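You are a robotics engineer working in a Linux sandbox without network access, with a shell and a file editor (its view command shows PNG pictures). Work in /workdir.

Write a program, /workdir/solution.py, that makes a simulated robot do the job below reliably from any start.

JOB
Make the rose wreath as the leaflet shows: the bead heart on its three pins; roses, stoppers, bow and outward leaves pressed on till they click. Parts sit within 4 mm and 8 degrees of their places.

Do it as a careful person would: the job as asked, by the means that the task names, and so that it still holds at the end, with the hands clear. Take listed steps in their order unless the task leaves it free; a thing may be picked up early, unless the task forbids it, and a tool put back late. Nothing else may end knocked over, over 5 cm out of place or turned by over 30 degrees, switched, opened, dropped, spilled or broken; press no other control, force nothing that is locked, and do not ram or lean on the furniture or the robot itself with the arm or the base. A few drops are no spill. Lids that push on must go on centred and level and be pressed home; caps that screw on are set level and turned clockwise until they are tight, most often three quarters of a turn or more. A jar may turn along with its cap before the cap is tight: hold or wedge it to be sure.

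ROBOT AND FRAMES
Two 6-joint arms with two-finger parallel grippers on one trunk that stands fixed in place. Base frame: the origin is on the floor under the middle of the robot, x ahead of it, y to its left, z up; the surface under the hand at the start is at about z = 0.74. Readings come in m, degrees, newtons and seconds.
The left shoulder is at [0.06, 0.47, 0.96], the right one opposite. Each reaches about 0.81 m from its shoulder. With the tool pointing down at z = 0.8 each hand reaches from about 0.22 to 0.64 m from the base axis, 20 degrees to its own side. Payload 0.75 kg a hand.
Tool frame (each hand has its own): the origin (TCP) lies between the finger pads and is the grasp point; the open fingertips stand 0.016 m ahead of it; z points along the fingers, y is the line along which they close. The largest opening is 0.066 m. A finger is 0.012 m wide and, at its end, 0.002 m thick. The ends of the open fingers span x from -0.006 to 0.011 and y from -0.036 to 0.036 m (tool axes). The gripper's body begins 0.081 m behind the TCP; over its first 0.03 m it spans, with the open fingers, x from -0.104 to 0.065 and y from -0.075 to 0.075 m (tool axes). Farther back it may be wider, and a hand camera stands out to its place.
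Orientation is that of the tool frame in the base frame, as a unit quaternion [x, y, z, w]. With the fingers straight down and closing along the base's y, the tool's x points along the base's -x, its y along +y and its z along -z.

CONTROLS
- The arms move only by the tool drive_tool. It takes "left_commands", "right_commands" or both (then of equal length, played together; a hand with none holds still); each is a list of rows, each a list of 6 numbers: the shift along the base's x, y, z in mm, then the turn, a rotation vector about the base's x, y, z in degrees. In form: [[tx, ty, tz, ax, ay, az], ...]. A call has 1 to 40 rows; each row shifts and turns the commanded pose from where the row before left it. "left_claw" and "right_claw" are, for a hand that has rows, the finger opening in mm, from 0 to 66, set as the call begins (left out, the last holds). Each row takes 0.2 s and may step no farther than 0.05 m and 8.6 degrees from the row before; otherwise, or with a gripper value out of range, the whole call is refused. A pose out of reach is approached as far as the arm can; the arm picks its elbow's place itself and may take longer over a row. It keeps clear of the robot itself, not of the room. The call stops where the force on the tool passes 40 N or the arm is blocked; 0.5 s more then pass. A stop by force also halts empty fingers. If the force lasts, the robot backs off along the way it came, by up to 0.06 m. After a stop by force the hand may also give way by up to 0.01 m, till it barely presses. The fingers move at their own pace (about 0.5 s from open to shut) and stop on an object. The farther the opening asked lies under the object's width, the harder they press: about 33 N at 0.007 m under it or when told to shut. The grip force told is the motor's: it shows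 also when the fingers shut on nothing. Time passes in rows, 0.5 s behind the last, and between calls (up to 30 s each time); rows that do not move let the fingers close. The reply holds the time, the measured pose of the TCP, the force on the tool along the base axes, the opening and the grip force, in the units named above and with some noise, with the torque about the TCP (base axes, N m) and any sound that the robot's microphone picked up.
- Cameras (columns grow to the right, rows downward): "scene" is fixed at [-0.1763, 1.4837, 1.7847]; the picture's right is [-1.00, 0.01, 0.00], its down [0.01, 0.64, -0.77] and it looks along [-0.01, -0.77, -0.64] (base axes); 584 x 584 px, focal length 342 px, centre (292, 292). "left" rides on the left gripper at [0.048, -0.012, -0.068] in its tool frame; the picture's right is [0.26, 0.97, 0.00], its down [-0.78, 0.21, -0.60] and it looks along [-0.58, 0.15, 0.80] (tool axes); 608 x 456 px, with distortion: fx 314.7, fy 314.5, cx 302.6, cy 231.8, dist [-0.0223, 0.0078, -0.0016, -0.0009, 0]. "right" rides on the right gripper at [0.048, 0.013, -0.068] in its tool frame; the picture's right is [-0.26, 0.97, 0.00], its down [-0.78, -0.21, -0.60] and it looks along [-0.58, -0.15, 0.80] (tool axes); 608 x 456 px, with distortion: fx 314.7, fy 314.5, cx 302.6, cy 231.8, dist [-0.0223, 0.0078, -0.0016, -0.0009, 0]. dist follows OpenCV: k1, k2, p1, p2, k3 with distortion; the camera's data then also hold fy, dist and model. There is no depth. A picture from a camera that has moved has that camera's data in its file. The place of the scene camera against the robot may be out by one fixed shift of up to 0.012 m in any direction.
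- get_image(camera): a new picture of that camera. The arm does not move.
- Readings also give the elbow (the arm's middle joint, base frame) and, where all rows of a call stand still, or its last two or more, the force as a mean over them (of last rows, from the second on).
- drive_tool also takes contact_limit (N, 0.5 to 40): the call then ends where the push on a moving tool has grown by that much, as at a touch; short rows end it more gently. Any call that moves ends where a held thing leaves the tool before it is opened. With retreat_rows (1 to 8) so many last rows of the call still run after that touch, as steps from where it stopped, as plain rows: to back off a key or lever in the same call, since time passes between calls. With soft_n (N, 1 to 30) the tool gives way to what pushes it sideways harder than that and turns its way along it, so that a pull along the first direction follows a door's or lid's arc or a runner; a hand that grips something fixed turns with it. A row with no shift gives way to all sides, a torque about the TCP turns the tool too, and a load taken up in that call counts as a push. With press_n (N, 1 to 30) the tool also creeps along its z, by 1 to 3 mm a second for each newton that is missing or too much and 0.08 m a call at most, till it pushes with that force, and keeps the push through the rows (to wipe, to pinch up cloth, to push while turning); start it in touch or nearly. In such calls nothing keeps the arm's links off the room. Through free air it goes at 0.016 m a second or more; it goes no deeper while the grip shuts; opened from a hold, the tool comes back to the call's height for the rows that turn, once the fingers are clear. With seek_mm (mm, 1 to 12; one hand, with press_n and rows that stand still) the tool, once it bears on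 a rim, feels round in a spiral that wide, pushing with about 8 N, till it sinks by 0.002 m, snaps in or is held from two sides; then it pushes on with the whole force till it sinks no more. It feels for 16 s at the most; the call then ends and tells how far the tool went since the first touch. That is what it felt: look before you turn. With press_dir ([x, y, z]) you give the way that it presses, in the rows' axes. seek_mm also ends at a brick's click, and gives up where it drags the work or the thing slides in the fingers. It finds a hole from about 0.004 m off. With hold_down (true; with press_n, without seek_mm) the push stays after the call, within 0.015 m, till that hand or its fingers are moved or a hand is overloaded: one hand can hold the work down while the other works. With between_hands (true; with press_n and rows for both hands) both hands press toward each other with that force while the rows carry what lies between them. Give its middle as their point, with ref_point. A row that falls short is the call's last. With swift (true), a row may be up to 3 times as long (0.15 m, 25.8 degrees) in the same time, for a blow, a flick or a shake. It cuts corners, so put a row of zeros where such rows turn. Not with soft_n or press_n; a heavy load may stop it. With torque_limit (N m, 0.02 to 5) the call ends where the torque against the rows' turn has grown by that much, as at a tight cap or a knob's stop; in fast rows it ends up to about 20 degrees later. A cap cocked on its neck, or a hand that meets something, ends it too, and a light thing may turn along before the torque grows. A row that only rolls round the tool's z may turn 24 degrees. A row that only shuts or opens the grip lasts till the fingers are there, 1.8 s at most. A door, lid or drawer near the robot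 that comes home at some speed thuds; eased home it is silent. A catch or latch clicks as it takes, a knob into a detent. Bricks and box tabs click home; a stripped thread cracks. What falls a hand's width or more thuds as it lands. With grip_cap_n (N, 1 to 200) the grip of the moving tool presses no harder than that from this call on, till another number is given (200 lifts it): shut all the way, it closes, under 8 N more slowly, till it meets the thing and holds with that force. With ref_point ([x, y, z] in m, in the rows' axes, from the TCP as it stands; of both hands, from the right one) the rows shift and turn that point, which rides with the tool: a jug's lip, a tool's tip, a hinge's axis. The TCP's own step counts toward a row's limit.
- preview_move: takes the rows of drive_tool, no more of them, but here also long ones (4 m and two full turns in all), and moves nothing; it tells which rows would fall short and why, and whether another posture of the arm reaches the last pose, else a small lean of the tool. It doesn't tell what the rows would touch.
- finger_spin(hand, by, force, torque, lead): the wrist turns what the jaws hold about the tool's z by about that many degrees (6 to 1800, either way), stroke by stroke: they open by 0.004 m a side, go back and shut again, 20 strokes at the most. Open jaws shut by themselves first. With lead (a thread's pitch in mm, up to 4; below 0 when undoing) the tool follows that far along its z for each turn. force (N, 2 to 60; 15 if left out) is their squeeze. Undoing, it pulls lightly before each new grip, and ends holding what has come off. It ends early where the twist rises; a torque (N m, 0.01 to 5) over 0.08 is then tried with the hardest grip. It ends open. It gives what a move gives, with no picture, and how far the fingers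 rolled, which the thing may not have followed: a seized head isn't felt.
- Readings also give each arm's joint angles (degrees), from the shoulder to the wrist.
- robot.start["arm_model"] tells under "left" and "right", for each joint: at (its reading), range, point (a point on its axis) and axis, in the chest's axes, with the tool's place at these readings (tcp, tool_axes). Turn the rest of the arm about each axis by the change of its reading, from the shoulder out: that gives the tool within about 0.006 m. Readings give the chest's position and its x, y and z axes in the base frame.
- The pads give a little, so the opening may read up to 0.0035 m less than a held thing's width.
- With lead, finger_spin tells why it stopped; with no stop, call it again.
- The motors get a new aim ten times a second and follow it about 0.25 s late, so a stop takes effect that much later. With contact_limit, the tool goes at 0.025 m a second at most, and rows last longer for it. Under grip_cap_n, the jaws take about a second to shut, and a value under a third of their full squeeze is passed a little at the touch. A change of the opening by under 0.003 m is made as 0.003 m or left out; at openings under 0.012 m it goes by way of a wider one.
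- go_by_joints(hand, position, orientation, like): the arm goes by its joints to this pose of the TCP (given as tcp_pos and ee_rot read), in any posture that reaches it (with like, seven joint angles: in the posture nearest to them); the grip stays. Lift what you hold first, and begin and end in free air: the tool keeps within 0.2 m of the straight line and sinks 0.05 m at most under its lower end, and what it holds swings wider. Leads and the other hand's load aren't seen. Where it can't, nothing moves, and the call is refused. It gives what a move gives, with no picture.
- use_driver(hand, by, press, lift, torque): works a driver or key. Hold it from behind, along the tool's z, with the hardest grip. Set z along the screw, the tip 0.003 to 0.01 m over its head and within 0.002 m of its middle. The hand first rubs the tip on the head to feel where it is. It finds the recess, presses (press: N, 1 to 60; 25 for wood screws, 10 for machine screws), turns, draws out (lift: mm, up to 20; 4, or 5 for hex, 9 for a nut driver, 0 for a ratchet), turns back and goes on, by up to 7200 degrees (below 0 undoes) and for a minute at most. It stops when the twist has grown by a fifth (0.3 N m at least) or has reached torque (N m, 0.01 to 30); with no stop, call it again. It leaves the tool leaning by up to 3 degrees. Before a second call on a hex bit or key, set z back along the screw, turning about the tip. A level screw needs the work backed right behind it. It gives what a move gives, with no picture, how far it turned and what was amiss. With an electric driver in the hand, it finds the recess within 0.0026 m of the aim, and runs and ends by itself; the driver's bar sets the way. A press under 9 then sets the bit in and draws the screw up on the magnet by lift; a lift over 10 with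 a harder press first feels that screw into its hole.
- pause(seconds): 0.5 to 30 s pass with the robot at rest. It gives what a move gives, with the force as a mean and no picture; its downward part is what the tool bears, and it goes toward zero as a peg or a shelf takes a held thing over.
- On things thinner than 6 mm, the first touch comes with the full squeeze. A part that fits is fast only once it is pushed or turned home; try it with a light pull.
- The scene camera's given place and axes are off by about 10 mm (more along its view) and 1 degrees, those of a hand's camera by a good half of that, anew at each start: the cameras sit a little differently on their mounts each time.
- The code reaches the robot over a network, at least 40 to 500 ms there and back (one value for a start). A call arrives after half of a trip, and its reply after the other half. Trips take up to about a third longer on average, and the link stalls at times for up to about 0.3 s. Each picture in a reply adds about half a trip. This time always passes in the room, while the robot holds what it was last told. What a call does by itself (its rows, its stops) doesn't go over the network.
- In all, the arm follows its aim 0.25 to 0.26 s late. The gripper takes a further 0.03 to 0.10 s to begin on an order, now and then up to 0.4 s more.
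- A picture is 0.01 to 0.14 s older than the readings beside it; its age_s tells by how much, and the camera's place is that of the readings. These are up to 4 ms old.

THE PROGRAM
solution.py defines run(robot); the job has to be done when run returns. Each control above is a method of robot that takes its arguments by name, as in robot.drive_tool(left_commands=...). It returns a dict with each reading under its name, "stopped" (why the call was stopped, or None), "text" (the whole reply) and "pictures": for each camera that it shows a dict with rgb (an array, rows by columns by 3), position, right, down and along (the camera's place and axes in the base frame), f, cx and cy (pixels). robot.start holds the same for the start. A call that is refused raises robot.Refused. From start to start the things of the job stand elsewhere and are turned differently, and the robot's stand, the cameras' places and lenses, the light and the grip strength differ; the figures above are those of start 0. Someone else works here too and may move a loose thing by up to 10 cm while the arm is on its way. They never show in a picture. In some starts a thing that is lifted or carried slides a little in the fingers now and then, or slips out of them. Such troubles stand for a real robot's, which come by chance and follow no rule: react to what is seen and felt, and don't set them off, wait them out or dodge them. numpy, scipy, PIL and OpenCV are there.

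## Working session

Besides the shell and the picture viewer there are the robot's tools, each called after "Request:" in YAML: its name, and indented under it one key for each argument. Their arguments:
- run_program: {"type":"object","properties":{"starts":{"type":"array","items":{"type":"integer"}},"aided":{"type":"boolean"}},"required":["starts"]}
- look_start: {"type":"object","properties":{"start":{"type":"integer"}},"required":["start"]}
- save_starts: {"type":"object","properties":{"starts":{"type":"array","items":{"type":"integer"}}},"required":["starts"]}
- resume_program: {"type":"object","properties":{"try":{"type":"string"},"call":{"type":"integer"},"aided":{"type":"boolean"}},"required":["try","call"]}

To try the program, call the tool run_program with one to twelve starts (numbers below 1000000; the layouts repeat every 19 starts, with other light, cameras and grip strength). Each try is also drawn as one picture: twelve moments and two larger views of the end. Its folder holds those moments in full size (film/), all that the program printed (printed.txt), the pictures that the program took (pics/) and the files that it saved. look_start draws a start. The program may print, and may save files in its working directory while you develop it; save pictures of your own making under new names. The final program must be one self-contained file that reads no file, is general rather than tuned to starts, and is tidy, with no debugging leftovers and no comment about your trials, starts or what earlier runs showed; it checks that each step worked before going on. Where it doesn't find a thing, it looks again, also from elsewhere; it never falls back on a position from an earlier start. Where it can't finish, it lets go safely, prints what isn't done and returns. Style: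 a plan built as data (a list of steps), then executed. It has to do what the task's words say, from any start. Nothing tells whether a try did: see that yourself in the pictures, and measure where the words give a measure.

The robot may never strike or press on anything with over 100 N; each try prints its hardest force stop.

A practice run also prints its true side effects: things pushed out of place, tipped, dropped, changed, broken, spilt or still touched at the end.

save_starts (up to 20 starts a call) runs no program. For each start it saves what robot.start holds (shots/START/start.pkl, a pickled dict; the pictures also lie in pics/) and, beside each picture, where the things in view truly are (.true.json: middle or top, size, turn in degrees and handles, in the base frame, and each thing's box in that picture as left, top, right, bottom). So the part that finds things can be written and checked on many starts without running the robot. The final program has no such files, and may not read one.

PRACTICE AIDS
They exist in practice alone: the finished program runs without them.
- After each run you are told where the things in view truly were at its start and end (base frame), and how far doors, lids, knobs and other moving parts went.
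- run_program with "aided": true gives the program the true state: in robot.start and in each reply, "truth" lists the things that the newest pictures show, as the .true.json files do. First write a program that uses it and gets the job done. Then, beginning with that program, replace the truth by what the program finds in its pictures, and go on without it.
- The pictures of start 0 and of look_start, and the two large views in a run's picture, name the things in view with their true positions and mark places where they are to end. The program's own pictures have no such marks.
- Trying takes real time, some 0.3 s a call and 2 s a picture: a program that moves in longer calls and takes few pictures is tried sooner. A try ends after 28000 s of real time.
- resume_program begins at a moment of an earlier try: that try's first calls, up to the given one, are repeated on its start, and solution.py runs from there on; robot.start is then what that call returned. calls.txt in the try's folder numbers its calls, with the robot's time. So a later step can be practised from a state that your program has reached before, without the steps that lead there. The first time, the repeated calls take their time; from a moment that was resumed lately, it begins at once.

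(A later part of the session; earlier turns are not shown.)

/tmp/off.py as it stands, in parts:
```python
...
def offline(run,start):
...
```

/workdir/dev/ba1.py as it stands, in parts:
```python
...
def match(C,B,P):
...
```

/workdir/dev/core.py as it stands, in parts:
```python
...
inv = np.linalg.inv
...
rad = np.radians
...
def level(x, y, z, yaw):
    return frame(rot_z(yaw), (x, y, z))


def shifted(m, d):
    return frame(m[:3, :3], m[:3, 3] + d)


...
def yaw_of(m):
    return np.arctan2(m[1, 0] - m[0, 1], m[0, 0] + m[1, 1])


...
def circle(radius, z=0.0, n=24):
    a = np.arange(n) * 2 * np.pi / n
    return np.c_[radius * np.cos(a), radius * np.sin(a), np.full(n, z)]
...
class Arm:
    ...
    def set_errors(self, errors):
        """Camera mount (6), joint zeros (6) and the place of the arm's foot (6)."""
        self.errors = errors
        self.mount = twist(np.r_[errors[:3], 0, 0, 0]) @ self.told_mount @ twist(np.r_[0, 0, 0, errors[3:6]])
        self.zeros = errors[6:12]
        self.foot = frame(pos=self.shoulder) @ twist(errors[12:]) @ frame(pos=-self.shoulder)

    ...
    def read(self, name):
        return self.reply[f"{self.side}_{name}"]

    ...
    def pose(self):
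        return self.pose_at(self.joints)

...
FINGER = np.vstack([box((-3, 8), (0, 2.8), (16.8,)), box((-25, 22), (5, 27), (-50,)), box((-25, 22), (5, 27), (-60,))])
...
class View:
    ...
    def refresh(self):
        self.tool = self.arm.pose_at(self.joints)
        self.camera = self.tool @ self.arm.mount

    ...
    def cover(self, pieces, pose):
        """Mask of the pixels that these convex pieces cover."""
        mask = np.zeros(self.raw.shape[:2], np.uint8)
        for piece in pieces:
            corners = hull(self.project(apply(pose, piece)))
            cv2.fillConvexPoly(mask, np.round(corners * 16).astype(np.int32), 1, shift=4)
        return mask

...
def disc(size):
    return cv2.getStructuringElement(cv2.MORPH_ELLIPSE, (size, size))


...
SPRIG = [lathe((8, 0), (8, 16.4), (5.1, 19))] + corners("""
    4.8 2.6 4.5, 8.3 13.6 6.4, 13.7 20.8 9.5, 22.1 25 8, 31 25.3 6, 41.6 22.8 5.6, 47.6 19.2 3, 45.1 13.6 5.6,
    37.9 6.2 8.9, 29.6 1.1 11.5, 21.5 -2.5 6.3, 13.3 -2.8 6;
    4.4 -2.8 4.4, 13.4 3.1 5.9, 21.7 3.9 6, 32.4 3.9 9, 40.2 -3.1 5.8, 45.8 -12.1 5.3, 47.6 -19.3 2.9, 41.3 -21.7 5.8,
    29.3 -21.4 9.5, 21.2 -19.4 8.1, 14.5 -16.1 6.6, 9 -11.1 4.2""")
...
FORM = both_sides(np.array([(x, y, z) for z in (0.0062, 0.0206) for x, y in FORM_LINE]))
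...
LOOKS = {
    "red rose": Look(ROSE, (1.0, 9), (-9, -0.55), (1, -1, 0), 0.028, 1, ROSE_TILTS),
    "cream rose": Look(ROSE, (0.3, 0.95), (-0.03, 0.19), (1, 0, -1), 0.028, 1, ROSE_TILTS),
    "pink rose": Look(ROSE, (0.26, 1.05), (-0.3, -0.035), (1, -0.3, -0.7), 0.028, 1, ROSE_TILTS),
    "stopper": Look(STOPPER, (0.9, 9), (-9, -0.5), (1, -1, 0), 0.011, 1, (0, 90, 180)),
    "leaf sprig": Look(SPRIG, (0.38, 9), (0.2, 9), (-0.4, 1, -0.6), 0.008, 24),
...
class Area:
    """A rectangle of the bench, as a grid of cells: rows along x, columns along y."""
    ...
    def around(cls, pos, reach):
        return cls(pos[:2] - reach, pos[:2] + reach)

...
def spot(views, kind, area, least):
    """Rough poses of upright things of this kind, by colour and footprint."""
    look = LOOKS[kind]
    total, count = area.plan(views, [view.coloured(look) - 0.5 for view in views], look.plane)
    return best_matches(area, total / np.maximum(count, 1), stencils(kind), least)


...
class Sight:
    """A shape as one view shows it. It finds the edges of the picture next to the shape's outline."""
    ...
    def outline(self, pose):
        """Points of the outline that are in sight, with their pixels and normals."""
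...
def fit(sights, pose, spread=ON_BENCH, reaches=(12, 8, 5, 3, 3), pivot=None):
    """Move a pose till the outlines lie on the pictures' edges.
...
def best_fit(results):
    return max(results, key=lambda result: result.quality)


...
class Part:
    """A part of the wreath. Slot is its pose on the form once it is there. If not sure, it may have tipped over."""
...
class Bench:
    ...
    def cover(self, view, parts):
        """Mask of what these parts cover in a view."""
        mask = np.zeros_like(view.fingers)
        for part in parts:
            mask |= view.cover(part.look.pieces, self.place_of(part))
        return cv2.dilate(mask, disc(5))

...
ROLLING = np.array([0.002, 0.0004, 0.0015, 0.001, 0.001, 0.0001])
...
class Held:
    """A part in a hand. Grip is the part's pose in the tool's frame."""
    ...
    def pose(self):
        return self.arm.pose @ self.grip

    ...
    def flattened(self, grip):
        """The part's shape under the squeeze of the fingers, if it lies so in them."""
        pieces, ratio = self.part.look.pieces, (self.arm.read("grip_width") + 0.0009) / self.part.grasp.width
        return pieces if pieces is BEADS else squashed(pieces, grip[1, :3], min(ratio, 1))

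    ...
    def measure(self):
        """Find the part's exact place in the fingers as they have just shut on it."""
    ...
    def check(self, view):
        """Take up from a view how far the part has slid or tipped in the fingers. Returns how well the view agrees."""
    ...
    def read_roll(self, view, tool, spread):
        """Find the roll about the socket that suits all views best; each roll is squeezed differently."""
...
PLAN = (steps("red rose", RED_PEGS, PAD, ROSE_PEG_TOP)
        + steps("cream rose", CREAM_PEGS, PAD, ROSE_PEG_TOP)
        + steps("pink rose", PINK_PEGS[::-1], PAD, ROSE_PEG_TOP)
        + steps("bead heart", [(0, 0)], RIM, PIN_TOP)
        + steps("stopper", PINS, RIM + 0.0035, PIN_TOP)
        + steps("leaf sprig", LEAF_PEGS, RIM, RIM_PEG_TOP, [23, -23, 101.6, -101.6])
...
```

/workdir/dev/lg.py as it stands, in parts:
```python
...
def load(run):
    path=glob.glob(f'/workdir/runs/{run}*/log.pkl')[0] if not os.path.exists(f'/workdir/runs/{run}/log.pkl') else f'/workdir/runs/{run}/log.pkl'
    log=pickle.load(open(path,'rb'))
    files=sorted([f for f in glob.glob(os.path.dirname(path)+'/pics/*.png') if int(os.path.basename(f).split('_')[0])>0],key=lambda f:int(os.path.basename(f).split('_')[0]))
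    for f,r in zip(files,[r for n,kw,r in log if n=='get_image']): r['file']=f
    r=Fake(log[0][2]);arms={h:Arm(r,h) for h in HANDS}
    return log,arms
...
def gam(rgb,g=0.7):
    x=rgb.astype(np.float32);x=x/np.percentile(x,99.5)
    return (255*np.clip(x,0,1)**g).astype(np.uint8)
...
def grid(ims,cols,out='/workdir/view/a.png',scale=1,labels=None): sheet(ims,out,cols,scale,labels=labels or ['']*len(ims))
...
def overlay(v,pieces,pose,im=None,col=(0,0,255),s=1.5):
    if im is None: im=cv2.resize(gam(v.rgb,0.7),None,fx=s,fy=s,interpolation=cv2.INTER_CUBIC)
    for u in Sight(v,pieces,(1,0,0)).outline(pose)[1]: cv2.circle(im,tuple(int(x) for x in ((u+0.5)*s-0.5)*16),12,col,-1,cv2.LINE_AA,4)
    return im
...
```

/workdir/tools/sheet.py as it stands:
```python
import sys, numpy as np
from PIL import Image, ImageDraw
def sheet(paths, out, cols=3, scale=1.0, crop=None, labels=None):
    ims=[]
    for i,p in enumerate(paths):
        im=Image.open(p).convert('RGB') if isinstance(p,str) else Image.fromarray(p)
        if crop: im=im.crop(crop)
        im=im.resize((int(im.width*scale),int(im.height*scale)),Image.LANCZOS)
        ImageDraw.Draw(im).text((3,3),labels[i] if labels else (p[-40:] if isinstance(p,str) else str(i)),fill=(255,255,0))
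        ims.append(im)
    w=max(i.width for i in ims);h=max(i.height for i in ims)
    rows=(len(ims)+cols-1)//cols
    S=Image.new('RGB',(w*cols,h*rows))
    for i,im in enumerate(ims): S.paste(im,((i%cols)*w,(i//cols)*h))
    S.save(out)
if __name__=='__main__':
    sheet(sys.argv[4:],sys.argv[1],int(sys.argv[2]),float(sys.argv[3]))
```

```bash
cd /workdir; ls dev /tmp/*.py; cat dev/build.py; cat dev/rec.py; cat dev/e8.py; grep -n "#dbg" src/*.py | cut -c1-220
```

```text
/tmp/a.py
/tmp/b.py
/tmp/c.py
/tmp/c81.py
/tmp/c81b.py
/tmp/c81c.py
/tmp/c81d.py
/tmp/cal.py
/tmp/cal2.py
/tmp/col.py
/tmp/core_025.py
/tmp/d.py
/tmp/e.py
/tmp/e1.py
/tmp/ed.py
/tmp/ex.py
/tmp/f.py
/tmp/final_037.py
/tmp/flat.py
/tmp/g.py
/tmp/g2.py
/tmp/h.py
/tmp/h2.py
/tmp/h3.py
/tmp/h4.py
/tmp/h5.py
/tmp/h6.py
/tmp/last.py
/tmp/leaf.py
/tmp/leaf2.py
/tmp/leaf3.py
/tmp/leaf4.py
/tmp/leaf5.py
/tmp/leaf6.py
/tmp/o2.py
/tmp/o3.py
/tmp/o4.py
/tmp/o5.py
/tmp/off.py
/tmp/oldcore.py
/tmp/r1.py
/tmp/r2.py
/tmp/r3.py
/tmp/r4.py
/tmp/r82.py
/tmp/s1.py
/tmp/s2.py
/tmp/s3.py
/tmp/sh.py
/tmp/solution_014.py
/tmp/st.py
/tmp/stp.py
/tmp/sv.py
/tmp/t.py
/tmp/t2.py
/tmp/tr112.py
/tmp/v1.py
/tmp/v2.py
/tmp/v3.py
/tmp/v4.py
/tmp/v81.py
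/tmp/v82.py
/tmp/ver.py

dev:
__pycache__
an1.py
an10.py
an11.py
an12.py
an13.py
an14.py
an15.py
an16.py
an17.py
an18.py
an19.py
an2.py
an20.py
an21.py
an22.py
an23.py
an24.py
an25.py
an26.py
an27.py
an28.py
an29.py
an3.py
an30.py
an31.py
an32.py
an33.py
an34.py
an35.py
an36.py
an37.py
an38.py
an39.py
an4.py
an40.py
an41.py
an42.py
an43.py
an44.py
an45.py
an46.py
an47.py
an48.py
an49.py
an5.py
an50.py
an51.py
an52.py
an53.py
an54.py
an55.py
an56.py
an57.py
an58.py
an59.py
an6.py
an7.py
an8.py
an9.py
ba1.pkl
ba1.py
ba2.pkl
ba2.py
beads0.pkl
beads1.pkl
bow1.pkl
brief.py
build.py
core.py
e10.py
e3.py
e4.py
e5.py
e6.py
e7.py
e8.py
e9.py
final.py
final_out.py
form1.pkl
gen.py
kin.py
leaf1.pkl
learn.py
lg.py
rec.py
rose0.pkl
rose1.pkl
rose2.pkl
simplan.py
small.pkl
stops.py
views.pkl
x.py
import sys,glob
parts=sorted(glob.glob('/workdir/src/[a-y]_*.py'))
src=''.join(open(p).read() for p in parts)
open('/workdir/dev/core.py','w').write(src)
extra=''.join(open(p).read() for p in sys.argv[1:])
open('/workdir/solution.py','w').write(src+extra)
import pickle, time, os
np.set_printoptions(precision=4, suppress=True, linewidth=200)
class Recorder:
    def __init__(s, robot):
        s._r = robot; s.start = robot.start; s.Refused = robot.Refused; s.log = [('start', {}, robot.start)]; s.n = 0; s.truth = None
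    def __getattr__(s, name):
        f = getattr(s._r, name)
        def g(**kw):
            r = f(**kw); s.n += 1
            r2 = dict(r); r2.pop('text', None); r2['n'] = s.n
            if r.get('pictures'):
                r2['pictures'] = {c: dict(p, rgb=None) for c, p in r['pictures'].items()}
                s.truth = r.get('truth')
            else: r2.pop('truth', None)
            s.log.append((name, kw, r2)); return r
        return g
    def note(s, tag, **kw): s.log.append(('note', dict(kw, tag=tag), {}))
    def save(s): pickle.dump(s.log, open('log.pkl', 'wb'))
def this_start(): return int(os.getcwd().split('start')[-1].split('_')[0])
real_run = run
def run(robot):
    import sys, traceback
    robot = Recorder(robot); NOTES.append(robot.note); out = sys.stdout; sys.stdout = open('out.txt', 'w', buffering=1); t0 = time.time()
    try: go(robot)
    except BaseException:
        traceback.print_exc(file=sys.stdout); print(traceback.format_exc()[-200:], file=out)
    finally:
        print('END cpu', time.process_time(), 'wall', time.time() - t0, 'calls', robot.n)
        sys.stdout.close(); sys.stdout = out; robot.save()
def force(S):
    pass
def go(robot):
    S=this_start()
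    if S in FORCED: FORCED[S]()
    do0=Worker.do
    def do(w,step):
        ok=do0(w,step)
        if not ok: say('FAILED',step.kind)
        robot.save(); return ok
    Worker.do=do
    real_run(robot); w=WORKERS[-1]
    for arm in w.arms:
        for turn,lean in((0,0),(0,25)):
            note('final',form=w.form,slots=[(p.kind,p.slot) for p in w.parts]);w.view_from(arm,apply(w.form,(0.01,0,0.03)),turn,lean,0.3)
    for a in list(w.busy): w.park(a)
def tip_tests(w,tests):
    for kind,tilt,drop in tests:
      try:
        grasp=GRASPS[kind];look=LOOKS[kind];best=None
        ways=np.array([pinching((0,0,grasp.height+0.002),rad(h),rad(l)) for h in([0] if is_round(kind) else (0,180) if kind=='leaf sprig' else (90,270)) for l in range(-60,61,6)])
        obstacles=w.obstacles();spots=w.free_spots([(0,0,0.05,0)],obstacles,0.28)[::5][:20]
        for part in [p for p in w.parts if p.kind==kind and not getattr(p,'used',0)]:
            ob=w.obstacles(part)
            for arm in w.arms:
                tools=part.pose@turns(24 if is_round(kind) else 1)[:,None]@ways;pick=effort(arm,tools,grasp.opening,ob)
                for k in np.flatnonzero(np.isfinite(pick.min(0))):
                    for sg in(1,-1):
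                        R=frame(Rotation.from_rotvec(ways[k][:3,1]*rad(tilt)*sg).as_matrix());low=apply(R,np.vstack(look.pieces))[:,2].min()
                        if kind=='leaf sprig' and R[2,0]>0: continue
                        poses=np.array([frame(pos=s[:3,3]) for s in spots])[:,None]@turns(12)@raised(R,-low+drop)
                        c=effort(arm,poses@ways[k],grasp.opening,obstacles);tot=c.min()+pick[:,k].min()
                        if best is None or tot<best[0]: best=(tot,arm,part,tools[pick[:,k].argmin(),k],poses.reshape(-1,4,4)[c.argmin()],ways[k])
        say('TEST',kind,tilt,drop,best and best[0])
        if best is None or not np.isfinite(best[0]): continue
        _,arm,part,tool,pose,way=best
        held=w.pick(arm,part,tool)
        if held is None: continue
        goal=pose@way
        w.travel(arm,raised(goal,0.05),hang=0.05);arm.glide(raised(goal,0.012),0.01);arm.glide(raised(goal,0.003),0.005,rest=3)
        say('  at',(arm.pose-goal)[:3,3]*1e3,np.degrees(turn_between(goal,arm.pose)),'q',np.degrees(arm.joints),'lean',np.degrees(np.arccos(-tool[2,2])),np.degrees(np.arccos(-goal[2,2])))
        w.let_go(arm,0.066);part.pose=level(*apply(pose,(0,0,0.02))[:2],TABLE,0);part.used=1
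        T=[t for t in w.robot.truth or [] if norm(np.array(t['centre'][:2])-part.pose[:2,3])<0.06];say('  truth',[(t['name'],t['centre'],t['size'],t['yaw']) for t in T],arm.sounds[-8:])
        w.robot.save()
      except Trouble as t:
        say('TROUBLE',str(t));w.free_hands()
def tipping(tests):
    def f():
        c0=Worker.calibrate
        def calibrate(w):
            c0(w);w.survey();tip_tests(w,tests)
        Worker.calibrate=calibrate
    return f
def masked_leaves():
    PLAN[:]=PLAN[15:]
    h0=holds;rng=np.random.default_rng(this_start())
    def h(kind):
        ways,costs=h0(kind)
        if kind=='leaf sprig': costs=costs+8*((ways@[0.0475,0,-0.0678,1])[:,0]>-0.062)
        return ways,costs
    globals()['holds']=h;globals()['RELAY_COST']=25
    p0=Worker.present
    def present(w,held):
        d=rng.uniform(-8,8);say('   perturb',d);held.first_grip=held.grip=held.rolled=held.first_grip@level(0,0,0,rad(d));p0(w,held)
    Worker.present=present
def only_stoppers(tests):
    def f():
        tipping(tests)();PLAN[:]=PLAN[12:15]
    return f
def staged():
    masked_leaves();PLAN[:]=PLAN[:2]
    s0=show
    def sh(tag,held,seat):
        s0(tag,held,seat);note('stage',name=tag);held.arm.robot.get_image(camera=held.arm.side)
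    globals()['show']=sh
    def let_go(w,arm,opening):
        arm.relax();note('stage',name='relaxed');arm.look()
        arm.send([],rest=3,claw=opening);note('stage',name='open');arm.look()
        w.held=None;arm.glide(hover(arm.pose),0.012)
    Worker.let_go=let_go
def flats(tests,first):
    def f():
        tipping(tests)();PLAN[:]=PLAN[first:]
    return f
L,B='leaf sprig','bow'
def sprigs_only(room):
    def f():
        PLAN[:]=PLAN[15:];globals()['SPRIG_ROOM']=room
    return f
def pushed(keep,before,dx):
    def f():
        P=list(PLAN);PLAN[:]=[P[i] for i in keep];d0=Worker.do
        def do(w,step):
            if step is P[before]:
                h0=home_for;globals()['home_for']=lambda form:shifted(form,(dx,0,0))
                w.pull_form();globals()['home_for']=h0;say('PUSHED')
            return d0(w,step)
        Worker.do=do
    return f
FORCED={2012:sprigs_only(0),2031:sprigs_only(0.075),2050:sprigs_only(0),2069:sprigs_only(0.075),
        2013:pushed([0,1,4,15,16,17,18,19],16,-0.065),2014:pushed(range(20),19,-0.075),2015:pushed([0,1,2,3,4,19],19,-0.09)}
src/a_base.py:94:def say(*a):  #dbg
src/a_base.py:95:    print(*[np.round(x, 2).tolist() if isinstance(x, (float, np.floating, np.ndarray)) else x for x in a])  #dbg
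src/a_base.py:96:def note(tag, **kw):  #dbg
src/a_base.py:97:    if NOTES: NOTES[0](tag, **kw)  #dbg
src/a_base.py:98:NOTES = []  #dbg
src/f_find.py:139:    say("   flat", [round(result.quality, 2) for result in results])  #dbg
src/h_bench.py:121:                note("calib", errors=[a.errors for a in self.arms], form=form)  #dbg
src/h_bench.py:136:        say("form guess", score, len(guesses))  #dbg
src/h_bench.py:152:            say("calib", arm.side, len(views), np.sort(misfits)[-3:], abs(arm.errors / ERROR_SPREAD).max(), arm.errors[:3] * 1e3, np.degrees(arm.errors[3:12]))  #dbg
src/h_bench.py:186:            say("   form", (result.pose @ slot - self.form @ slot)[:2, 3] * 1e3, np.degrees(yaw_of(result.pose)), "q", result.quality, result.seen)  #dbg
src/h_bench.py:212:                note("survey")  #dbg
src/h_bench.py:220:        say("survey", {k: [(p.pose[:2, 3] * 1e3).round().astype(int).tolist() + ['?'] * (not p.sure) for p in self.parts if p.kind == k and p.slot is None] for k in STOCK}, None if self.leaflet is None
src/h_bench.py:264:        say("   strays", kind, [(np.round(s, 3), (p[:2, 3] * 1e3).round().tolist()) for s, p in sorted(matches, key=lambda match: -match[0])[:5]])  #dbg
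src/j_job.py:75:        say("   shut", (result.pose - self.pose)[:3, 3] * 1e3, np.degrees(turn_between(self.pose, result.pose)), result.quality, "w", self.arm.read("grip_width") * 1e3, "g", self.arm.read("grasp_force"), 
src/j_job.py:97:        say("   held", (inv(pivot) @ result.pose @ inv(self.first_grip) @ pivot)[:3, 3] * 1e3, np.degrees(turn_between(self.first_grip, result.pose)), "q", result.quality, tipped.quality, result.seen, "w"
src/j_job.py:115:        say("   roll", np.degrees(weights @ ROLLS / weights.sum()), np.round(scores, 2)[::2] if self.masked else max(scores))  #dbg
src/j_job.py:239:            say("   inspect", (result.pose - part.pose)[:2, 3] * 1e3, result.quality, result.seen)  #dbg
src/j_job.py:254:        say("   at", miss * 1e3, trust, "TOUCHED" * bool(touched))  #dbg
src/j_job.py:267:        note("shut", kind=part.kind, pose=part.pose)  #dbg
src/j_job.py:280:        note("hover", kind=part.kind, pose=part.pose)  #dbg
src/j_job.py:303:            say("   draw out", shifts[(norm(shifts, axis=1) - 5 * np.minimum(room, 0.014) + barred).argmin()] * 1e3, "room", room[40] * 1e3, room[(norm(shifts, axis=1) - 5 * np.minimum(room, 0.014) + bar
src/j_job.py:315:        note("carried", kind=held.part.kind, grip=held.grip)  #dbg
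src/j_job.py:330:        say("   set", (held.pose - spot)[:3, 3] * 1e3)  #dbg
src/j_job.py:342:                note("examine", kind=part.kind, point=point)  #dbg
src/j_job.py:347:        say("EXAMINE", part.kind, point[:2] * 1e3, len(views), "tilt", None if pose is None else np.degrees(np.arccos(pose[2, 2])), None if pose is None else np.degrees(np.arcsin(pose[2, :2])), "score", 
src/j_job.py:352:            say("   stopper", np.degrees(np.arccos(pose[2, 2])), np.degrees(np.arctan2(pose[1, 0], pose[0, 0])))  #dbg
src/j_job.py:389:        say("   righting", [round(o[0], 1) for o in options], [np.degrees(np.arccos(-m[2, 2])).round() for m in best[1:]], [(m[:2, 3] * 1e3).round().tolist() for m in best[1:]])  #dbg
src/j_job.py:437:        note("presented", kind=held.part.kind, grip=held.first_grip, tool=arm.pose)  #dbg
src/j_job.py:475:                say("   drawn", back * 1e3, (held.pose - start)[:3, 3] * 1e3)  #dbg
src/j_job.py:488:        say("pull", back * 1e3, cost, arm.side, part.kind, part.slot[:2, 3] * 1e3, "lean", np.degrees(np.arccos(-tool[2, 2])), "call", self.robot.n)  #dbg
src/j_job.py:501:        note("left", kind=part.kind, slot=part.slot)  #dbg
src/j_job.py:508:        say("   points", turn, (result.pose - seat)[:3, 3] * 1e3, "q", result.quality, result.seen)  #dbg
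src/j_job.py:521:            show("near", held, seat)  #dbg
src/j_job.py:524:                show("near", held, seat)  #dbg
src/j_job.py:526:            show("in", held, seat)  #dbg
src/j_job.py:530:                    show("more" if least < 0 else "again", held, seat)  #dbg
src/j_job.py:546:        show("down", held, seat)  #dbg
src/j_job.py:551:            show(f"press {force}", held, seat)  #dbg
src/j_job.py:557:        note("watch", grip=held.grip, tool=held.arm.pose, form=self.form)  #dbg
src/j_job.py:566:        say("   watch", (grip - held.first_grip)[:3, 3] * 1e3, np.degrees(turn_between(held.first_grip, grip)), "q", result.quality, result.seen)  #dbg
src/j_job.py:575:        say("     seen", self.eyelet_misses(held) * 1e3)  #dbg
src/j_job.py:587:            say("     lower", height * 1e3, self.eyelet_misses(held) * 1e3, arm.reply.get(arm.side + "_mean force"))  #dbg
src/j_job.py:591:        note("lifted", grip=held.grip)  #dbg
src/j_job.py:637:        say(step.kind, step.slot[:2, 3] * 1e3, move.arm.side, "from", move.part.pose[:2, 3] * 1e3, "cost", move.cost, "lean", np.degrees(np.arccos(-move.tool[2, 2])), "via", None if move.spot is None els
src/j_job.py:671:                if not isinstance(trouble, Trouble): import traceback; say(traceback.format_exc())  #dbg
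src/j_job.py:672:                say("TROUBLE", str(trouble), "call", self.robot.n, [(a.reply["stopped"], a.sounds, a.read("grip_width"), a.pose[:3, 3].round(3).tolist()) for a in self.busy])  #dbg
src/j_job.py:683:def show(tag, held, seat):  #dbg
src/j_job.py:684:    arm = held.arm; say("    ", tag, (held.pose - seat)[:3, 3] * 1e3, "rot", np.degrees(turn_between(seat, held.pose)).round(1), "F", np.round(arm.reply.get(arm.side + "_mean force") or 0, 1), arm.sounds
src/p_plan.py:19:    WORKERS.append(worker)  #dbg
src/p_plan.py:31:WORKERS = []  #dbg
```

```bash
cd /workdir; sed -n 60,100p dev/lg.py; cat > /tmp/r127.py <<'E'
import sys
sys.path.insert(0,'/tmp')
from off import *
run='041_start127'
st,arms,V=offline(run,127);A=list(arms.values())
errs,form=pickle.load(open(f'/tmp/cal_{run}.pkl','rb'))
for a,e in zip(A,errs): a.set_errors(e)
for v in V: v.refresh()
D={v.n:v for v in V}
look=LOOKS['leaf sprig'];arm=arms['right']
v=D[727];r=best_fit(fit([Sight(v,SPRIG,look.mix)],p) for _,p in spot([v],'leaf sprig',Area.around(v.tool[:3,3],0.08),0.4))
print('hover',r.pose[:3,3],np.degrees(yaw_of(r.pose)),r.quality)
def shut(v,w):
    v.opening=w;f=[(FINGER+(0,w/2,0))*(1,s,1) for s in(1,-1)];v.fingers=v.hidden=cv2.dilate(v.cover(f,v.tool),disc(9))
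W=float(sys.argv[1]) if len(sys.argv)>1 else 0.0105
arm.reply['right_grip_width']=W
for n in(732,736,739): shut(D[n],W)
part=Part('leaf sprig',r.pose)
held=Held(arm,part,D[732]);Held.pose=property(lambda s:s.first_view.tool@s.grip)
print('grip0',held.grip[:3,3]*1e3,np.degrees(yaw_of(inv(level(0,0,0,0))@part.pose)),np.degrees(np.arctan2(*(-D[732].tool[1::-1,0]))),'lean',np.degrees(np.arccos(-D[732].tool[2,2])))
held.measure();print('masked',held.masked,(inv(held.first_grip)@arm.mount)[:3,3])
ims=[]
def show(v,grip):
    im=cv2.resize(gam(v.raw)[0:300,150:450],None,fx=2,fy=2,interpolation=cv2.INTER_CUBIC)
    s=Sight(v,held.flattened(grip),look.mix);pts,px,nn=s.outline(v.tool@grip)
    for x,y in px: cv2.circle(im,(int((x-150)*2),int(y*2)),1,(255,0,255),-1)
    ims.append(im)
show(D[732],held.grip)
held.read_roll(D[732],D[732].tool,ROLLING);print(732,np.round(held.roll_scores[-1],2));held.roll_scores=[];held.rolled=held.first_grip
for n in(736,739):
    q=held.check(D[n]);print(n,q,np.round(held.roll_scores[-1],2),np.degrees(yaw_of(inv(held.first_grip)@held.grip)));show(D[n],held.grip)
    print('  sprig yaw in world',np.degrees(yaw_of(D[n].tool@held.grip)))
grid(ims,3)
E
python3 /tmp/r127.py
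```

```text
def draw(v,pts,col=(0,255,0),im=None,s=2,g=0.7,r=1):
    if im is None: im=cv2.resize(gam(v.rgb,g),None,fx=s,fy=s,interpolation=cv2.INTER_CUBIC)
    for u in v.project(pts).reshape(-1,2): cv2.circle(im,tuple(int(x) for x in np.clip((u+0.5)*s-0.5,-1e4,1e4)*16),r*16,col,-1,cv2.LINE_AA,4)
    return im
def truth_conv(form,truth):
    c=np.array([t for t in truth if 'form' in t['name']][0]['centre'])
    return lambda t:level(*apply(form,[t['centre'][0]-c[0]+0.012,t['centre'][1]-c[1],0]),rad(t['yaw'])+yaw_of(form))
def ortho(v,M,z,half=0.04,n=200):
    g=(np.arange(n)+0.5)/n*2*half-half;X,Y=np.meshgrid(g,-g)
    return sample(v.rgb,v.project(apply(M,np.stack([X,Y,X*0+z],-1))))
def closeups(run,name):
    V,arms,form=views_of(run,('close','survey'));conv=truth_conv(form,sum([v.truth for v in V],[]));out=[]
    for v in V:
        if v.note['tag']=='close' and name in v.note['name']:
            c=[t for t in v.truth if t['name']==v.note['name'].replace('_part','')]
            if c:
                t=min(c,key=lambda t:norm(conv(t)[:3,3]-v.note['p']));v.part=conv(t);v.t=t;v.run=run;out.append(v)
    return out
def overlay(v,pieces,pose,im=None,col=(0,0,255),s=1.5):
    if im is None: im=cv2.resize(gam(v.rgb,0.7),None,fx=s,fy=s,interpolation=cv2.INTER_CUBIC)
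    for u in Sight(v,pieces,(1,0,0)).outline(pose)[1]: cv2.circle(im,tuple(int(x) for x in ((u+0.5)*s-0.5)*16),12,col,-1,cv2.LINE_AA,4)
    return im
def crop(im,v,p,half,s=1.5):
    c=np.clip((v.project(p)*s).astype(int),-200,1100)+600;h=int(half*s);return np.pad(im,((600,900),(600,900),(0,0)))[c[1]-h:c[1]+h,c[0]-h:c[0]+h]
hover [ 0.2759 -0.0449  0.74  ] 136.0343886882182 0.9499737019542926
grip0 [ 3.0924 -0.4016 23.728 ] 136.0343886882182 136.2392787729729 lean 0.35600022251146
   shut [-0.18, 0.17, 0.06] [0.06, 0.03, -0.08] 0.86 w 10.5 g 0.0 grip [2.85, -0.4, 23.67]
masked False [-0.0411  0.0111  0.0836]
   roll -0.37 0.87
732 [0.41 0.43 0.45 0.47 0.5  0.54 0.67 0.78 0.85 0.87 0.78 0.66 0.56 0.47 0.5  0.47 0.47 0.48 0.44]
   roll -0.62 0.83
   held [-0.04, 0.26, 0.24] [0.0, 0.0, 0.62] q 0.81 0.82 35 w 10.5
736 0.8117991380763748 [0.45 0.45 0.44 0.47 0.5  0.6  0.67 0.78 0.82 0.83 0.77 0.67 0.55 0.51 0.49 0.49 0.48 0.47 0.44] -0.6249107335699847
  sprig yaw in world -103.43136888119554
   roll -0.47 0.84
   held [-0.03, 0.26, 0.14] [0.0, 0.0, 0.47] q 0.8 0.81 35 w 10.5
739 0.7992994102554281 [0.44 0.44 0.43 0.44 0.5  0.59 0.67 0.77 0.81 0.84 0.78 0.67 0.57 0.5  0.49 0.48 0.47 0.45 0.44] -0.47268505479043
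  sprig yaw in world -102.8126671227286
```

View /workdir/view/a.png

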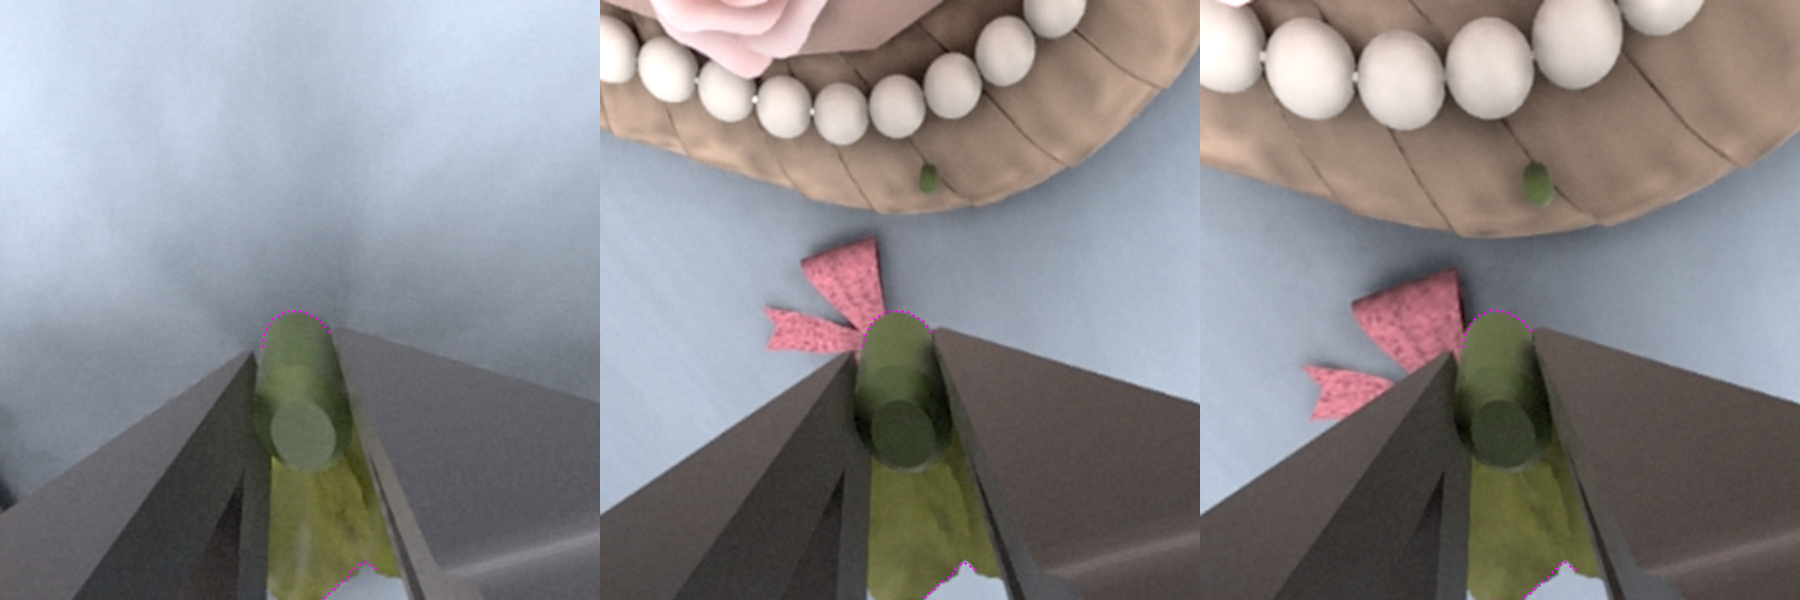

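```bash
cd /workdir; cat > /tmp/r127b.py <<'E'
import sys
sys.path.insert(0,'/tmp')
from off import *
run='041_start127'
st,arms,V=offline(run,127);A=list(arms.values())
errs,form=pickle.load(open(f'/tmp/cal_{run}.pkl','rb'))
for a,e in zip(A,errs): a.set_errors(e)
for v in V: v.refresh()
D={v.n:v for v in V}
print('form',form[:2,3],np.degrees(yaw_of(form)))
def shut(v,w):
    v.opening=w;f=[(FINGER+(0,w/2,0))*(1,s,1) for s in(1,-1)];v.fingers=v.hidden=cv2.dilate(v.cover(f,v.tool),disc(9))
for n in(732,736,739,772,775): shut(D[n],0.011)
ims=[]
for n in(703,736,739,754,758,772,775,793):
    v=D[n];slot=PLAN[17 if n==703 else 18 if n<770 else 19].slot
    f=max((fit([Sight(v,FORM,LOOKS['form'].mix)],shifted(form,s),np.array([.004,.004,1e-5,1e-4,1e-4,.05]),(20,12,8,5,3),form@slot) for s in [(0,0,0),*circle(0.008,n=4)]),key=lambda r:r.quality)
    print(n,'form',f.pose[:2,3]*1e3,'%.1f q%.2f n%d'%(np.degrees(yaw_of(f.pose)),f.quality,f.seen),'heading %.1f'%np.degrees(np.arctan2(*(-v.tool[1::-1,0]))),'q',np.degrees(v.joints).round(1))
    im=overlay(v,FORM,f.pose,s=1)
    if n in(754,758,793):
        k='bow' if n==793 else 'leaf sprig';look=LOOKS[k]
        r=best_fit(fit([Sight(v,look.pieces,look.mix)],f.pose@slot@level(0,0,0,rad(a)),np.array([.002,.002,.0005,.005,.005,.2])) for a in(-6,0,6))
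        print('    ',k,np.degrees(yaw_of(r.pose)-yaw_of(slot)),r.quality,r.pose[:3,3]);overlay(v,look.pieces,r.pose,im,(255,0,255),1)
    ims.append(im)
grid(ims[1:2]+ims[2:5]+ims[5:6]+ims[7:],3)
E
python3 /tmp/r127b.py; cat runs/041_start127/printed.txt
```

```text
form [0.3768 0.0718] -0.10944696656195507
703 form [373.3493  73.8989] -0.9 q0.58 n248 heading -84.5 q [-34.3  25.4  97.9  -3.   54.1  52.3]
736 form [373.097   73.4958] -0.7 q0.80 n85 heading -102.5 q [ 48.1  40.6  58.7   1.   82.2 149.9]
739 form [372.6484  73.6714] -0.6 q0.73 n34 heading -102.1 q [ 48.3  39.   74.8   0.   65.1 149.7]
754 form [372.8079  74.0791] -1.1 q0.68 n49 heading -101.8 q [ 48.   42.2  67.9   0.2  69.2 149. ]
     leaf sprig -7.636117012761503 0.8490784772924114 [ 0.4097 -0.0777  0.7633]
758 form [372.3904  73.8727] -1.0 q0.64 n13 heading -158.8 q [  48.9   30.    93.    -2.3   55.9 -151.8]
     leaf sprig -7.227100510964778 0.9335703592736911 [ 0.4093 -0.0764  0.7631]
772 form [373.6162  73.8967] -0.7 q0.83 n15 heading -149.7 q [  71.1   52.7   37.4    0.1   88.1 -139.7]
775 form [373.6658  72.9886] -0.8 q0.76 n10 heading -152.8 q [  72.5   51.7   49.1    0.3   78.6 -135.4]
793 form [375.4864  65.5757] -0.3 q0.73 n15 heading -152.5 q [  71.1   53.6   44.8    0.2   81.3 -137. ]
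     bow -7.9834078130442885 0.3173365177715275 [0.2451 0.0676 0.7629]
The wreath is finished.
```

View /workdir/view/a.png

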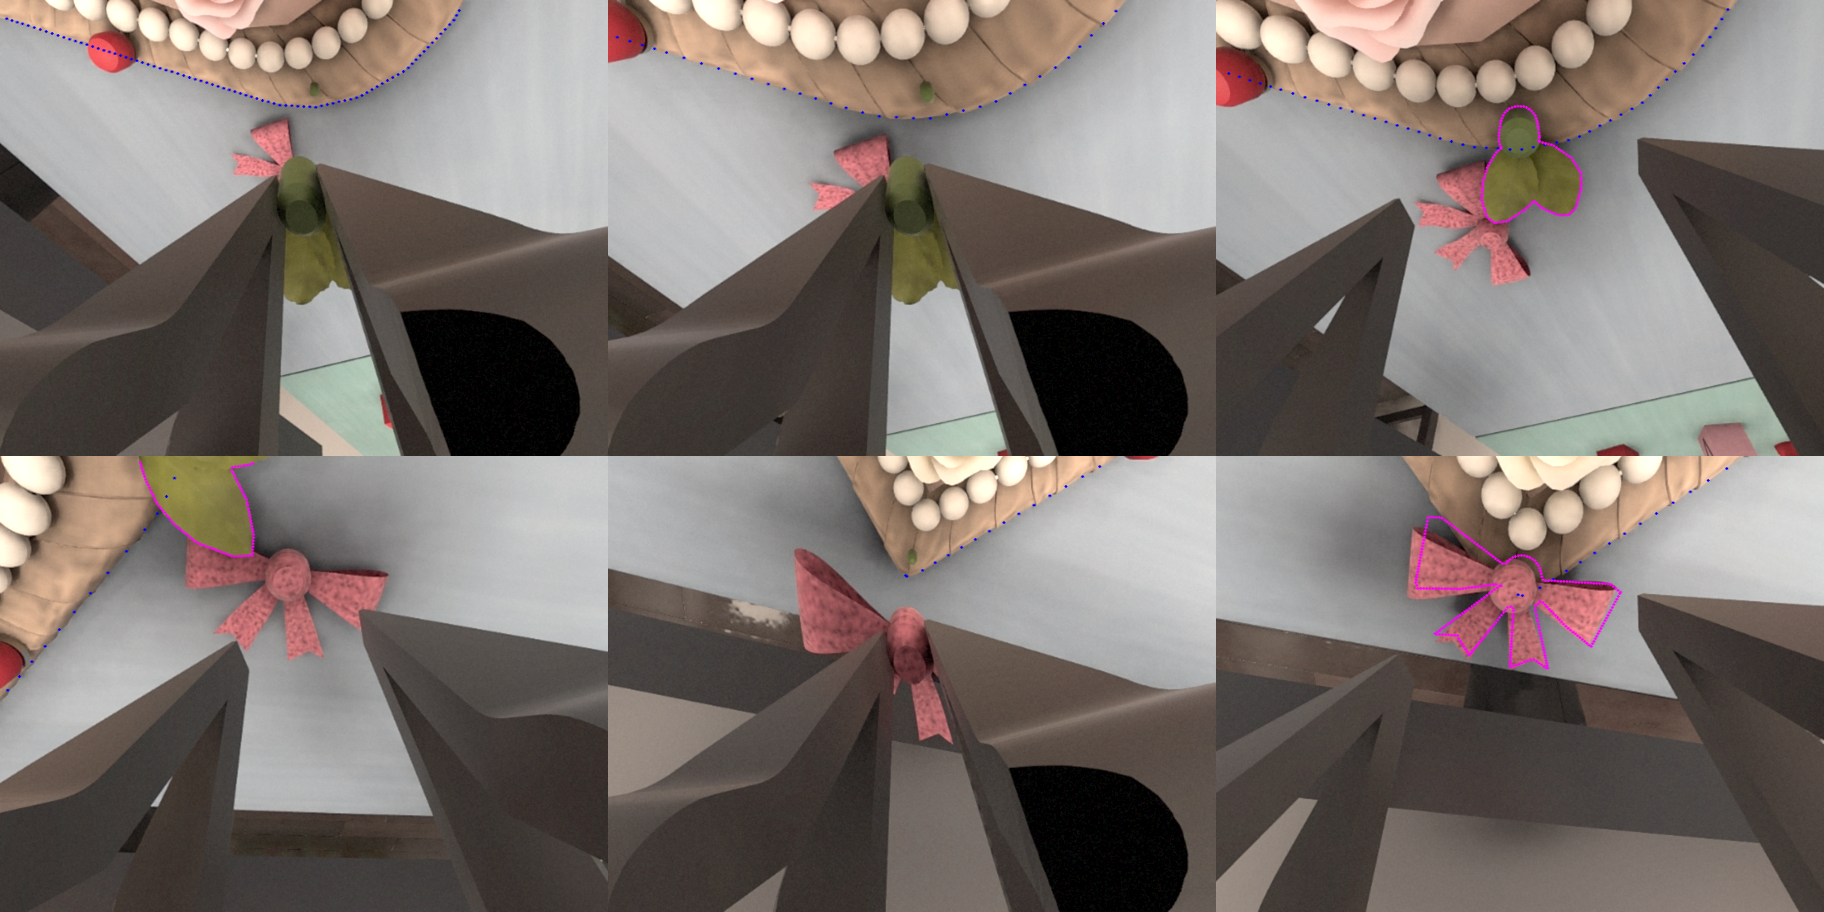

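```bash
cd /workdir; cat > /tmp/pts.py <<'E'
import glob,re,numpy as np,collections
rows=[]
for f in sorted(glob.glob('runs/0[234]*/out.txt')):
    L=open(f).read().splitlines();head=None;beg=0
    for i,l in enumerate(L):
        if l.startswith(('leaf sprig [','bow [')): head=l;beg=i
        m=re.match(r'\s+points (\S+) .* q (\S+)',l)
        if m: rows.append((f.split('/')[1],float(m[1]),float(m[2]),head,beg,i))
by=collections.defaultdict(list)
for r in rows:
    if r[2]>0.45: by[r[0][:3]].append(abs(r[1]))
for k,v in by.items(): print(k,len(v),'rms %.1f'%np.sqrt(np.mean(np.square(v))),np.sort(v)[-6:])
for r in rows:
    if abs(r[1])>3.8 and r[0][:3]>='027': print(r)
E
python3 /tmp/pts.py
```

```text
020 55 rms 1.9 [2.53 2.55 4.9  4.91 6.34 6.48]
022 15 rms 1.6 [0.83 0.92 0.95 1.16 1.94 5.44]
023 8 rms 1.1 [0.18 0.67 0.77 1.07 1.6  2.09]
024 55 rms 1.6 [3.07 3.15 3.29 3.68 4.89 5.44]
025 50 rms 1.4 [2.29 2.93 2.95 3.04 3.26 4.3 ]
026 55 rms 1.9 [2.98 3.13 3.27 4.61 5.19 7.38]
027 55 rms 1.4 [1.93 2.28 2.6  3.13 4.13 4.75]
033 58 rms 1.4 [2.51 2.57 2.84 3.35 3.43 3.74]
034 16 rms 0.9 [0.66 0.74 0.79 1.4  1.66 2.37]
035 17 rms 1.0 [1.12 1.36 1.71 1.73 1.77 1.83]
036 10 rms 1.0 [0.62 0.68 0.75 1.13 1.36 2.11]
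040 31 rms 1.1 [1.85 1.86 2.09 2.12 2.49 2.74]
('027_start82', 4.75, 0.92, 'leaf sprig [140.7, -97.9] left from [242.66, 147.71] cost 6.38 lean 27.0 via None call 642', 255, 269)
('027_start91', 4.13, 0.85, 'bow [-126.0, 0.0] left from [275.91, -30.73] cost 6.3 lean 0.0 via None call 734', 304, 320)
```

```bash
cd /workdir; for r in runs/041_*; do echo $r $(tail -1 $r/calls.txt) $(ls $r/pics | sort -n | tail -1) $(ls $r/film | tail -1); done; head -3 runs/041_start127/calls.txt; awk '{print $4}' runs/041_start127/calls.txt | sort | uniq -c; grep get_image runs/041_start127/calls.txt | tail -12; ls runs/041_start127/pics | grep png | sort -n | tail -14
```

```text
runs/041_start119 835 1396.0 s drive_tool 895_left.png 11_1396s.png
runs/041_start120 857 1370.1 s drive_tool 917_left.png 11_1370s.png
runs/041_start121 835 1670.0 s drive_tool 897_left.png 11_1670s.png
runs/041_start122 758 1433.3 s drive_tool 819_right.png 11_1434s.png
runs/041_start123 811 1641.5 s drive_tool 874_left.png 11_1642s.png
runs/041_start124 697 1228.8 s drive_tool 756_left.png 11_1229s.png
runs/041_start125 879 1617.3 s drive_tool 941_left.png 11_1617s.png
runs/041_start126 731 1178.3 s drive_tool 790_right.png 11_1178s.png
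runs/041_start127 735 1157.0 s drive_tool 793_right.png 11_1157s.png
runs/041_start128 840 1370.3 s drive_tool 901_left.png 11_1370s.png
runs/041_start129 753 1430.7 s drive_tool 814_left.png 11_1431s.png
runs/041_start131 812 1664.9 s drive_tool 875_right.png 11_1665s.png
1 2.9 s drive_tool
2 5.9 s drive_tool
3 6.7 s drive_tool
    611 drive_tool
    124 get_image
658 1021.1 s get_image
661 1028.9 s get_image
670 1048.4 s get_image
675 1054.4 s get_image
679 1069.0 s get_image
682 1071.8 s get_image
696 1089.9 s get_image
700 1103.1 s get_image
708 1112.4 s get_image
714 1121.4 s get_image
717 1124.5 s get_image
734 1148.3 s get_image
703_left.png
706_left.png
715_left.png
718_left.png
727_right.png
732_right.png
736_right.png
739_right.png
754_right.png
758_right.png
766_right.png
772_right.png
775_right.png
793_right.png
```

```bash
cd /workdir; sed -n 679,700p runs/041_start127/calls.txt; cat dev/final.py; ls runs/040_start2012
```

```text
679 1069.0 s get_image
680 1070.9 s drive_tool
681 1071.7 s drive_tool
682 1071.8 s get_image
683 1073.7 s drive_tool
684 1075.3 s drive_tool
685 1077.1 s drive_tool
686 1078.4 s drive_tool
687 1080.2 s drive_tool
688 1081.8 s drive_tool
689 1082.8 s drive_tool
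690 1083.8 s drive_tool
691 1085.1 s drive_tool
692 1087.1 s drive_tool
693 1088.3 s drive_tool
694 1089.1 s drive_tool
695 1089.9 s drive_tool
696 1089.9 s get_image
697 1100.7 s drive_tool
698 1102.3 s drive_tool
699 1103.1 s drive_tool
700 1103.1 s get_image
import glob,re
src=''
for p in sorted(glob.glob('/workdir/src/[a-y]_*.py')):
    lines=[l for l in open(p).read().split('\n') if not l.rstrip().endswith('#dbg')]
    src+='\n'.join(lines).strip('\n')+'\n\n\n'
open('/workdir/dev/final_out.py','w').write(src.rstrip('\n')+'\n')
calls.txt
film
film.png
log.pkl
out.txt
pics
printed.txt
solution.py
```

```bash
cd /workdir; cp solution.py /tmp/final_041.py; cat > solution.py <<'E'
def run(robot):
    s = robot.start
    print({k: v for k, v in s.items() if k.startswith('right') or k in ('heard', 'clock', 'stopped')})
    robot.get_image(camera='right')
E
```

```text
(no output)
```

Request:
resume_program:
  try: "041_start127"
  call: 686

```text
start 127: the program ran to its end; ended at 1079 s after 1 calls; force stops 0; side effects: rw leaf0 is still touched; picture: runs/043_start127/film.png
truly, at the start (base frame, m): pegged heart form middle [0.392, 0.07, 0.762], turned -90.0 degrees; leaf sprig middle [0.244, 0.347, 0.75], turned -91.0 degrees; leaf sprig middle [0.311, 0.195, 0.75], turned -67.0 degrees; leaf sprig middle [0.566, 0.501, 0.75], turned -46.0 degrees; leaf sprig middle [0.564, 0.368, 0.75], turned -58.0 degrees; eyelet bead heart middle [0.372, 0.432, 0.747], turned -89.0 degrees; cream silk rose middle [0.342, -0.293, 0.76], turned -55.0 degrees; cream silk rose middle [0.256, -0.155, 0.76], turned -52.0 degrees; cream silk rose middle [0.586, -0.281, 0.76], turned -38.0 degrees; pink silk rose middle [0.247, -0.33, 0.76], turned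 77.0 degrees; pink silk rose middle [0.466, -0.313, 0.76], turned -14.0 degrees; red silk rose middle [0.243, -0.241, 0.76], turned -170.0 degrees; red silk rose middle [0.574, -0.193, 0.76], turned -142.0 degrees; pink silk rose middle [0.44, -0.154, 0.76], turned 86.0 degrees; pink silk rose middle [0.49, -0.229, 0.76], turned 5.0 degrees; pink silk rose middle [0.541, -0.375, 0.76], turned -142.0 degrees
truly, at the end (base frame, m): pegged heart form middle [0.389, 0.072, 0.762], turned -91.0 degrees; leaf sprig middle [0.412, -0.098, 0.778], turned 161.0 degrees; leaf sprig middle [0.415, 0.24, 0.774], turned 13.0 degrees; leaf sprig middle [0.538, -0.033, 0.774], turned -112.0 degrees; leaf sprig middle [0.539, 0.177, 0.774], turned -68.0 degrees; eyelet bead heart middle [0.391, 0.071, 0.771], turned -91.0 degrees; cream silk rose middle [0.318, 0.073, 0.784], turned -171.0 degrees; cream silk rose middle [0.462, 0.107, 0.784], turned 29.0 degrees; pink silk rose middle [0.459, 0.162, 0.784], turned -72.0 degrees; pink silk rose middle [0.407, 0.152, 0.784], turned 55.0 degrees; red silk rose middle [0.41, 0.098, 0.784], turned -114.0 degrees; pink silk rose middle [0.361, 0.1, 0.784], turned 89.0 degrees; pink silk rose middle [0.36, 0.044, 0.784], turned -27.0 degrees; pink silk rose middle [0.405, -0.008, 0.784], turned -96.0 degrees; red stopper middle [0.333, -0.013, 0.777], turned -15.0 degrees; red stopper middle [0.335, 0.158, 0.777], turned -177.0 degrees
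{'stopped': None, 'clock': 1078.4, 'right_tcp_pos': [0.4152, -0.0755, 0.7905], 'right_ee_rot': [0.772, 0.636, 0.003, 0.0], 'right_ft_force': [-1.6, -0.5, 1.3], 'right_mean force': [-1.34, -1.3, 1.95], 'right_wrist_torque': [0.05, -0.02, 0.03], 'right_grip_width': 0.0147, 'right_grasp_force': 32.9, 'right_joint angles': [48.0, 46.9, 0.0, 69.0, 0.0, 63.7, 148.9], 'right_elbow': [0.2341, -0.2769, 1.121], "right joints allow a turn about the tool's z of": [20.0, -320.0]}
```

```bash
cd /workdir; cat solution.py | head; md5sum /tmp/final_041.py dev/final_out.py; ls runs | tail -4; ls runs/043_start127 runs/043_start127/pics | tail -20
```

```text
def run(robot):
    s = robot.start
    print({k: v for k, v in s.items() if k.startswith('right') or k in ('heard', 'clock', 'stopped')})
    robot.get_image(camera='right')
6b12fbf3878cb09ec52db25ba61e2e4c  /tmp/final_041.py
6b12fbf3878cb09ec52db25ba61e2e4c  dev/final_out.py
041_start128
041_start129
041_start131
043_start127
runs/043_start127:
calls.txt
film
film.png
pics
printed.txt
solution.py

runs/043_start127/pics:
746_right.json
746_right.png
```

```bash
cd /workdir; ls -la --time-style=full-iso runs/043_start127 | head; python3 - <<'E'
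import sys
sys.path.insert(0,'/workdir/dev')
from lg import *
fs=['runs/041_start127/pics/739_right.png','runs/043_start127/pics/746_right.png']
grid([cv2.resize(gam(np.array(Image.open(f).convert('RGB')))[60:360,150:450],None,fx=2,fy=2,interpolation=cv2.INTER_CUBIC) for f in fs],2,labels=['before threading','threaded (call 686)'])
E
```

```text
total 928
drwxr-xr-x   4 agent agent   4096 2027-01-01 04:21:19.455421771 +0000 .
drwxr-xr-x 188 agent agent   4096 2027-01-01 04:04:01.487377991 +0000 ..
-rw-r--r--   1 agent agent  15550 1970-01-01 00:00:00.000000000 +0000 calls.txt
drwxr-xr-x   2 agent agent   4096 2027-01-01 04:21:19.451421771 +0000 film
-rw-r--r--   1 agent agent 909267 1970-01-01 00:00:00.000000000 +0000 film.png
drwxr-xr-x   2 agent agent   4096 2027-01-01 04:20:27.926381186 +0000 pics
-rw-r--r--   1 agent agent    472 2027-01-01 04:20:26.965426318 +0000 printed.txt
-rw-r--r--   1 agent agent    175 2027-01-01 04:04:01.494286645 +0000 solution.py
```

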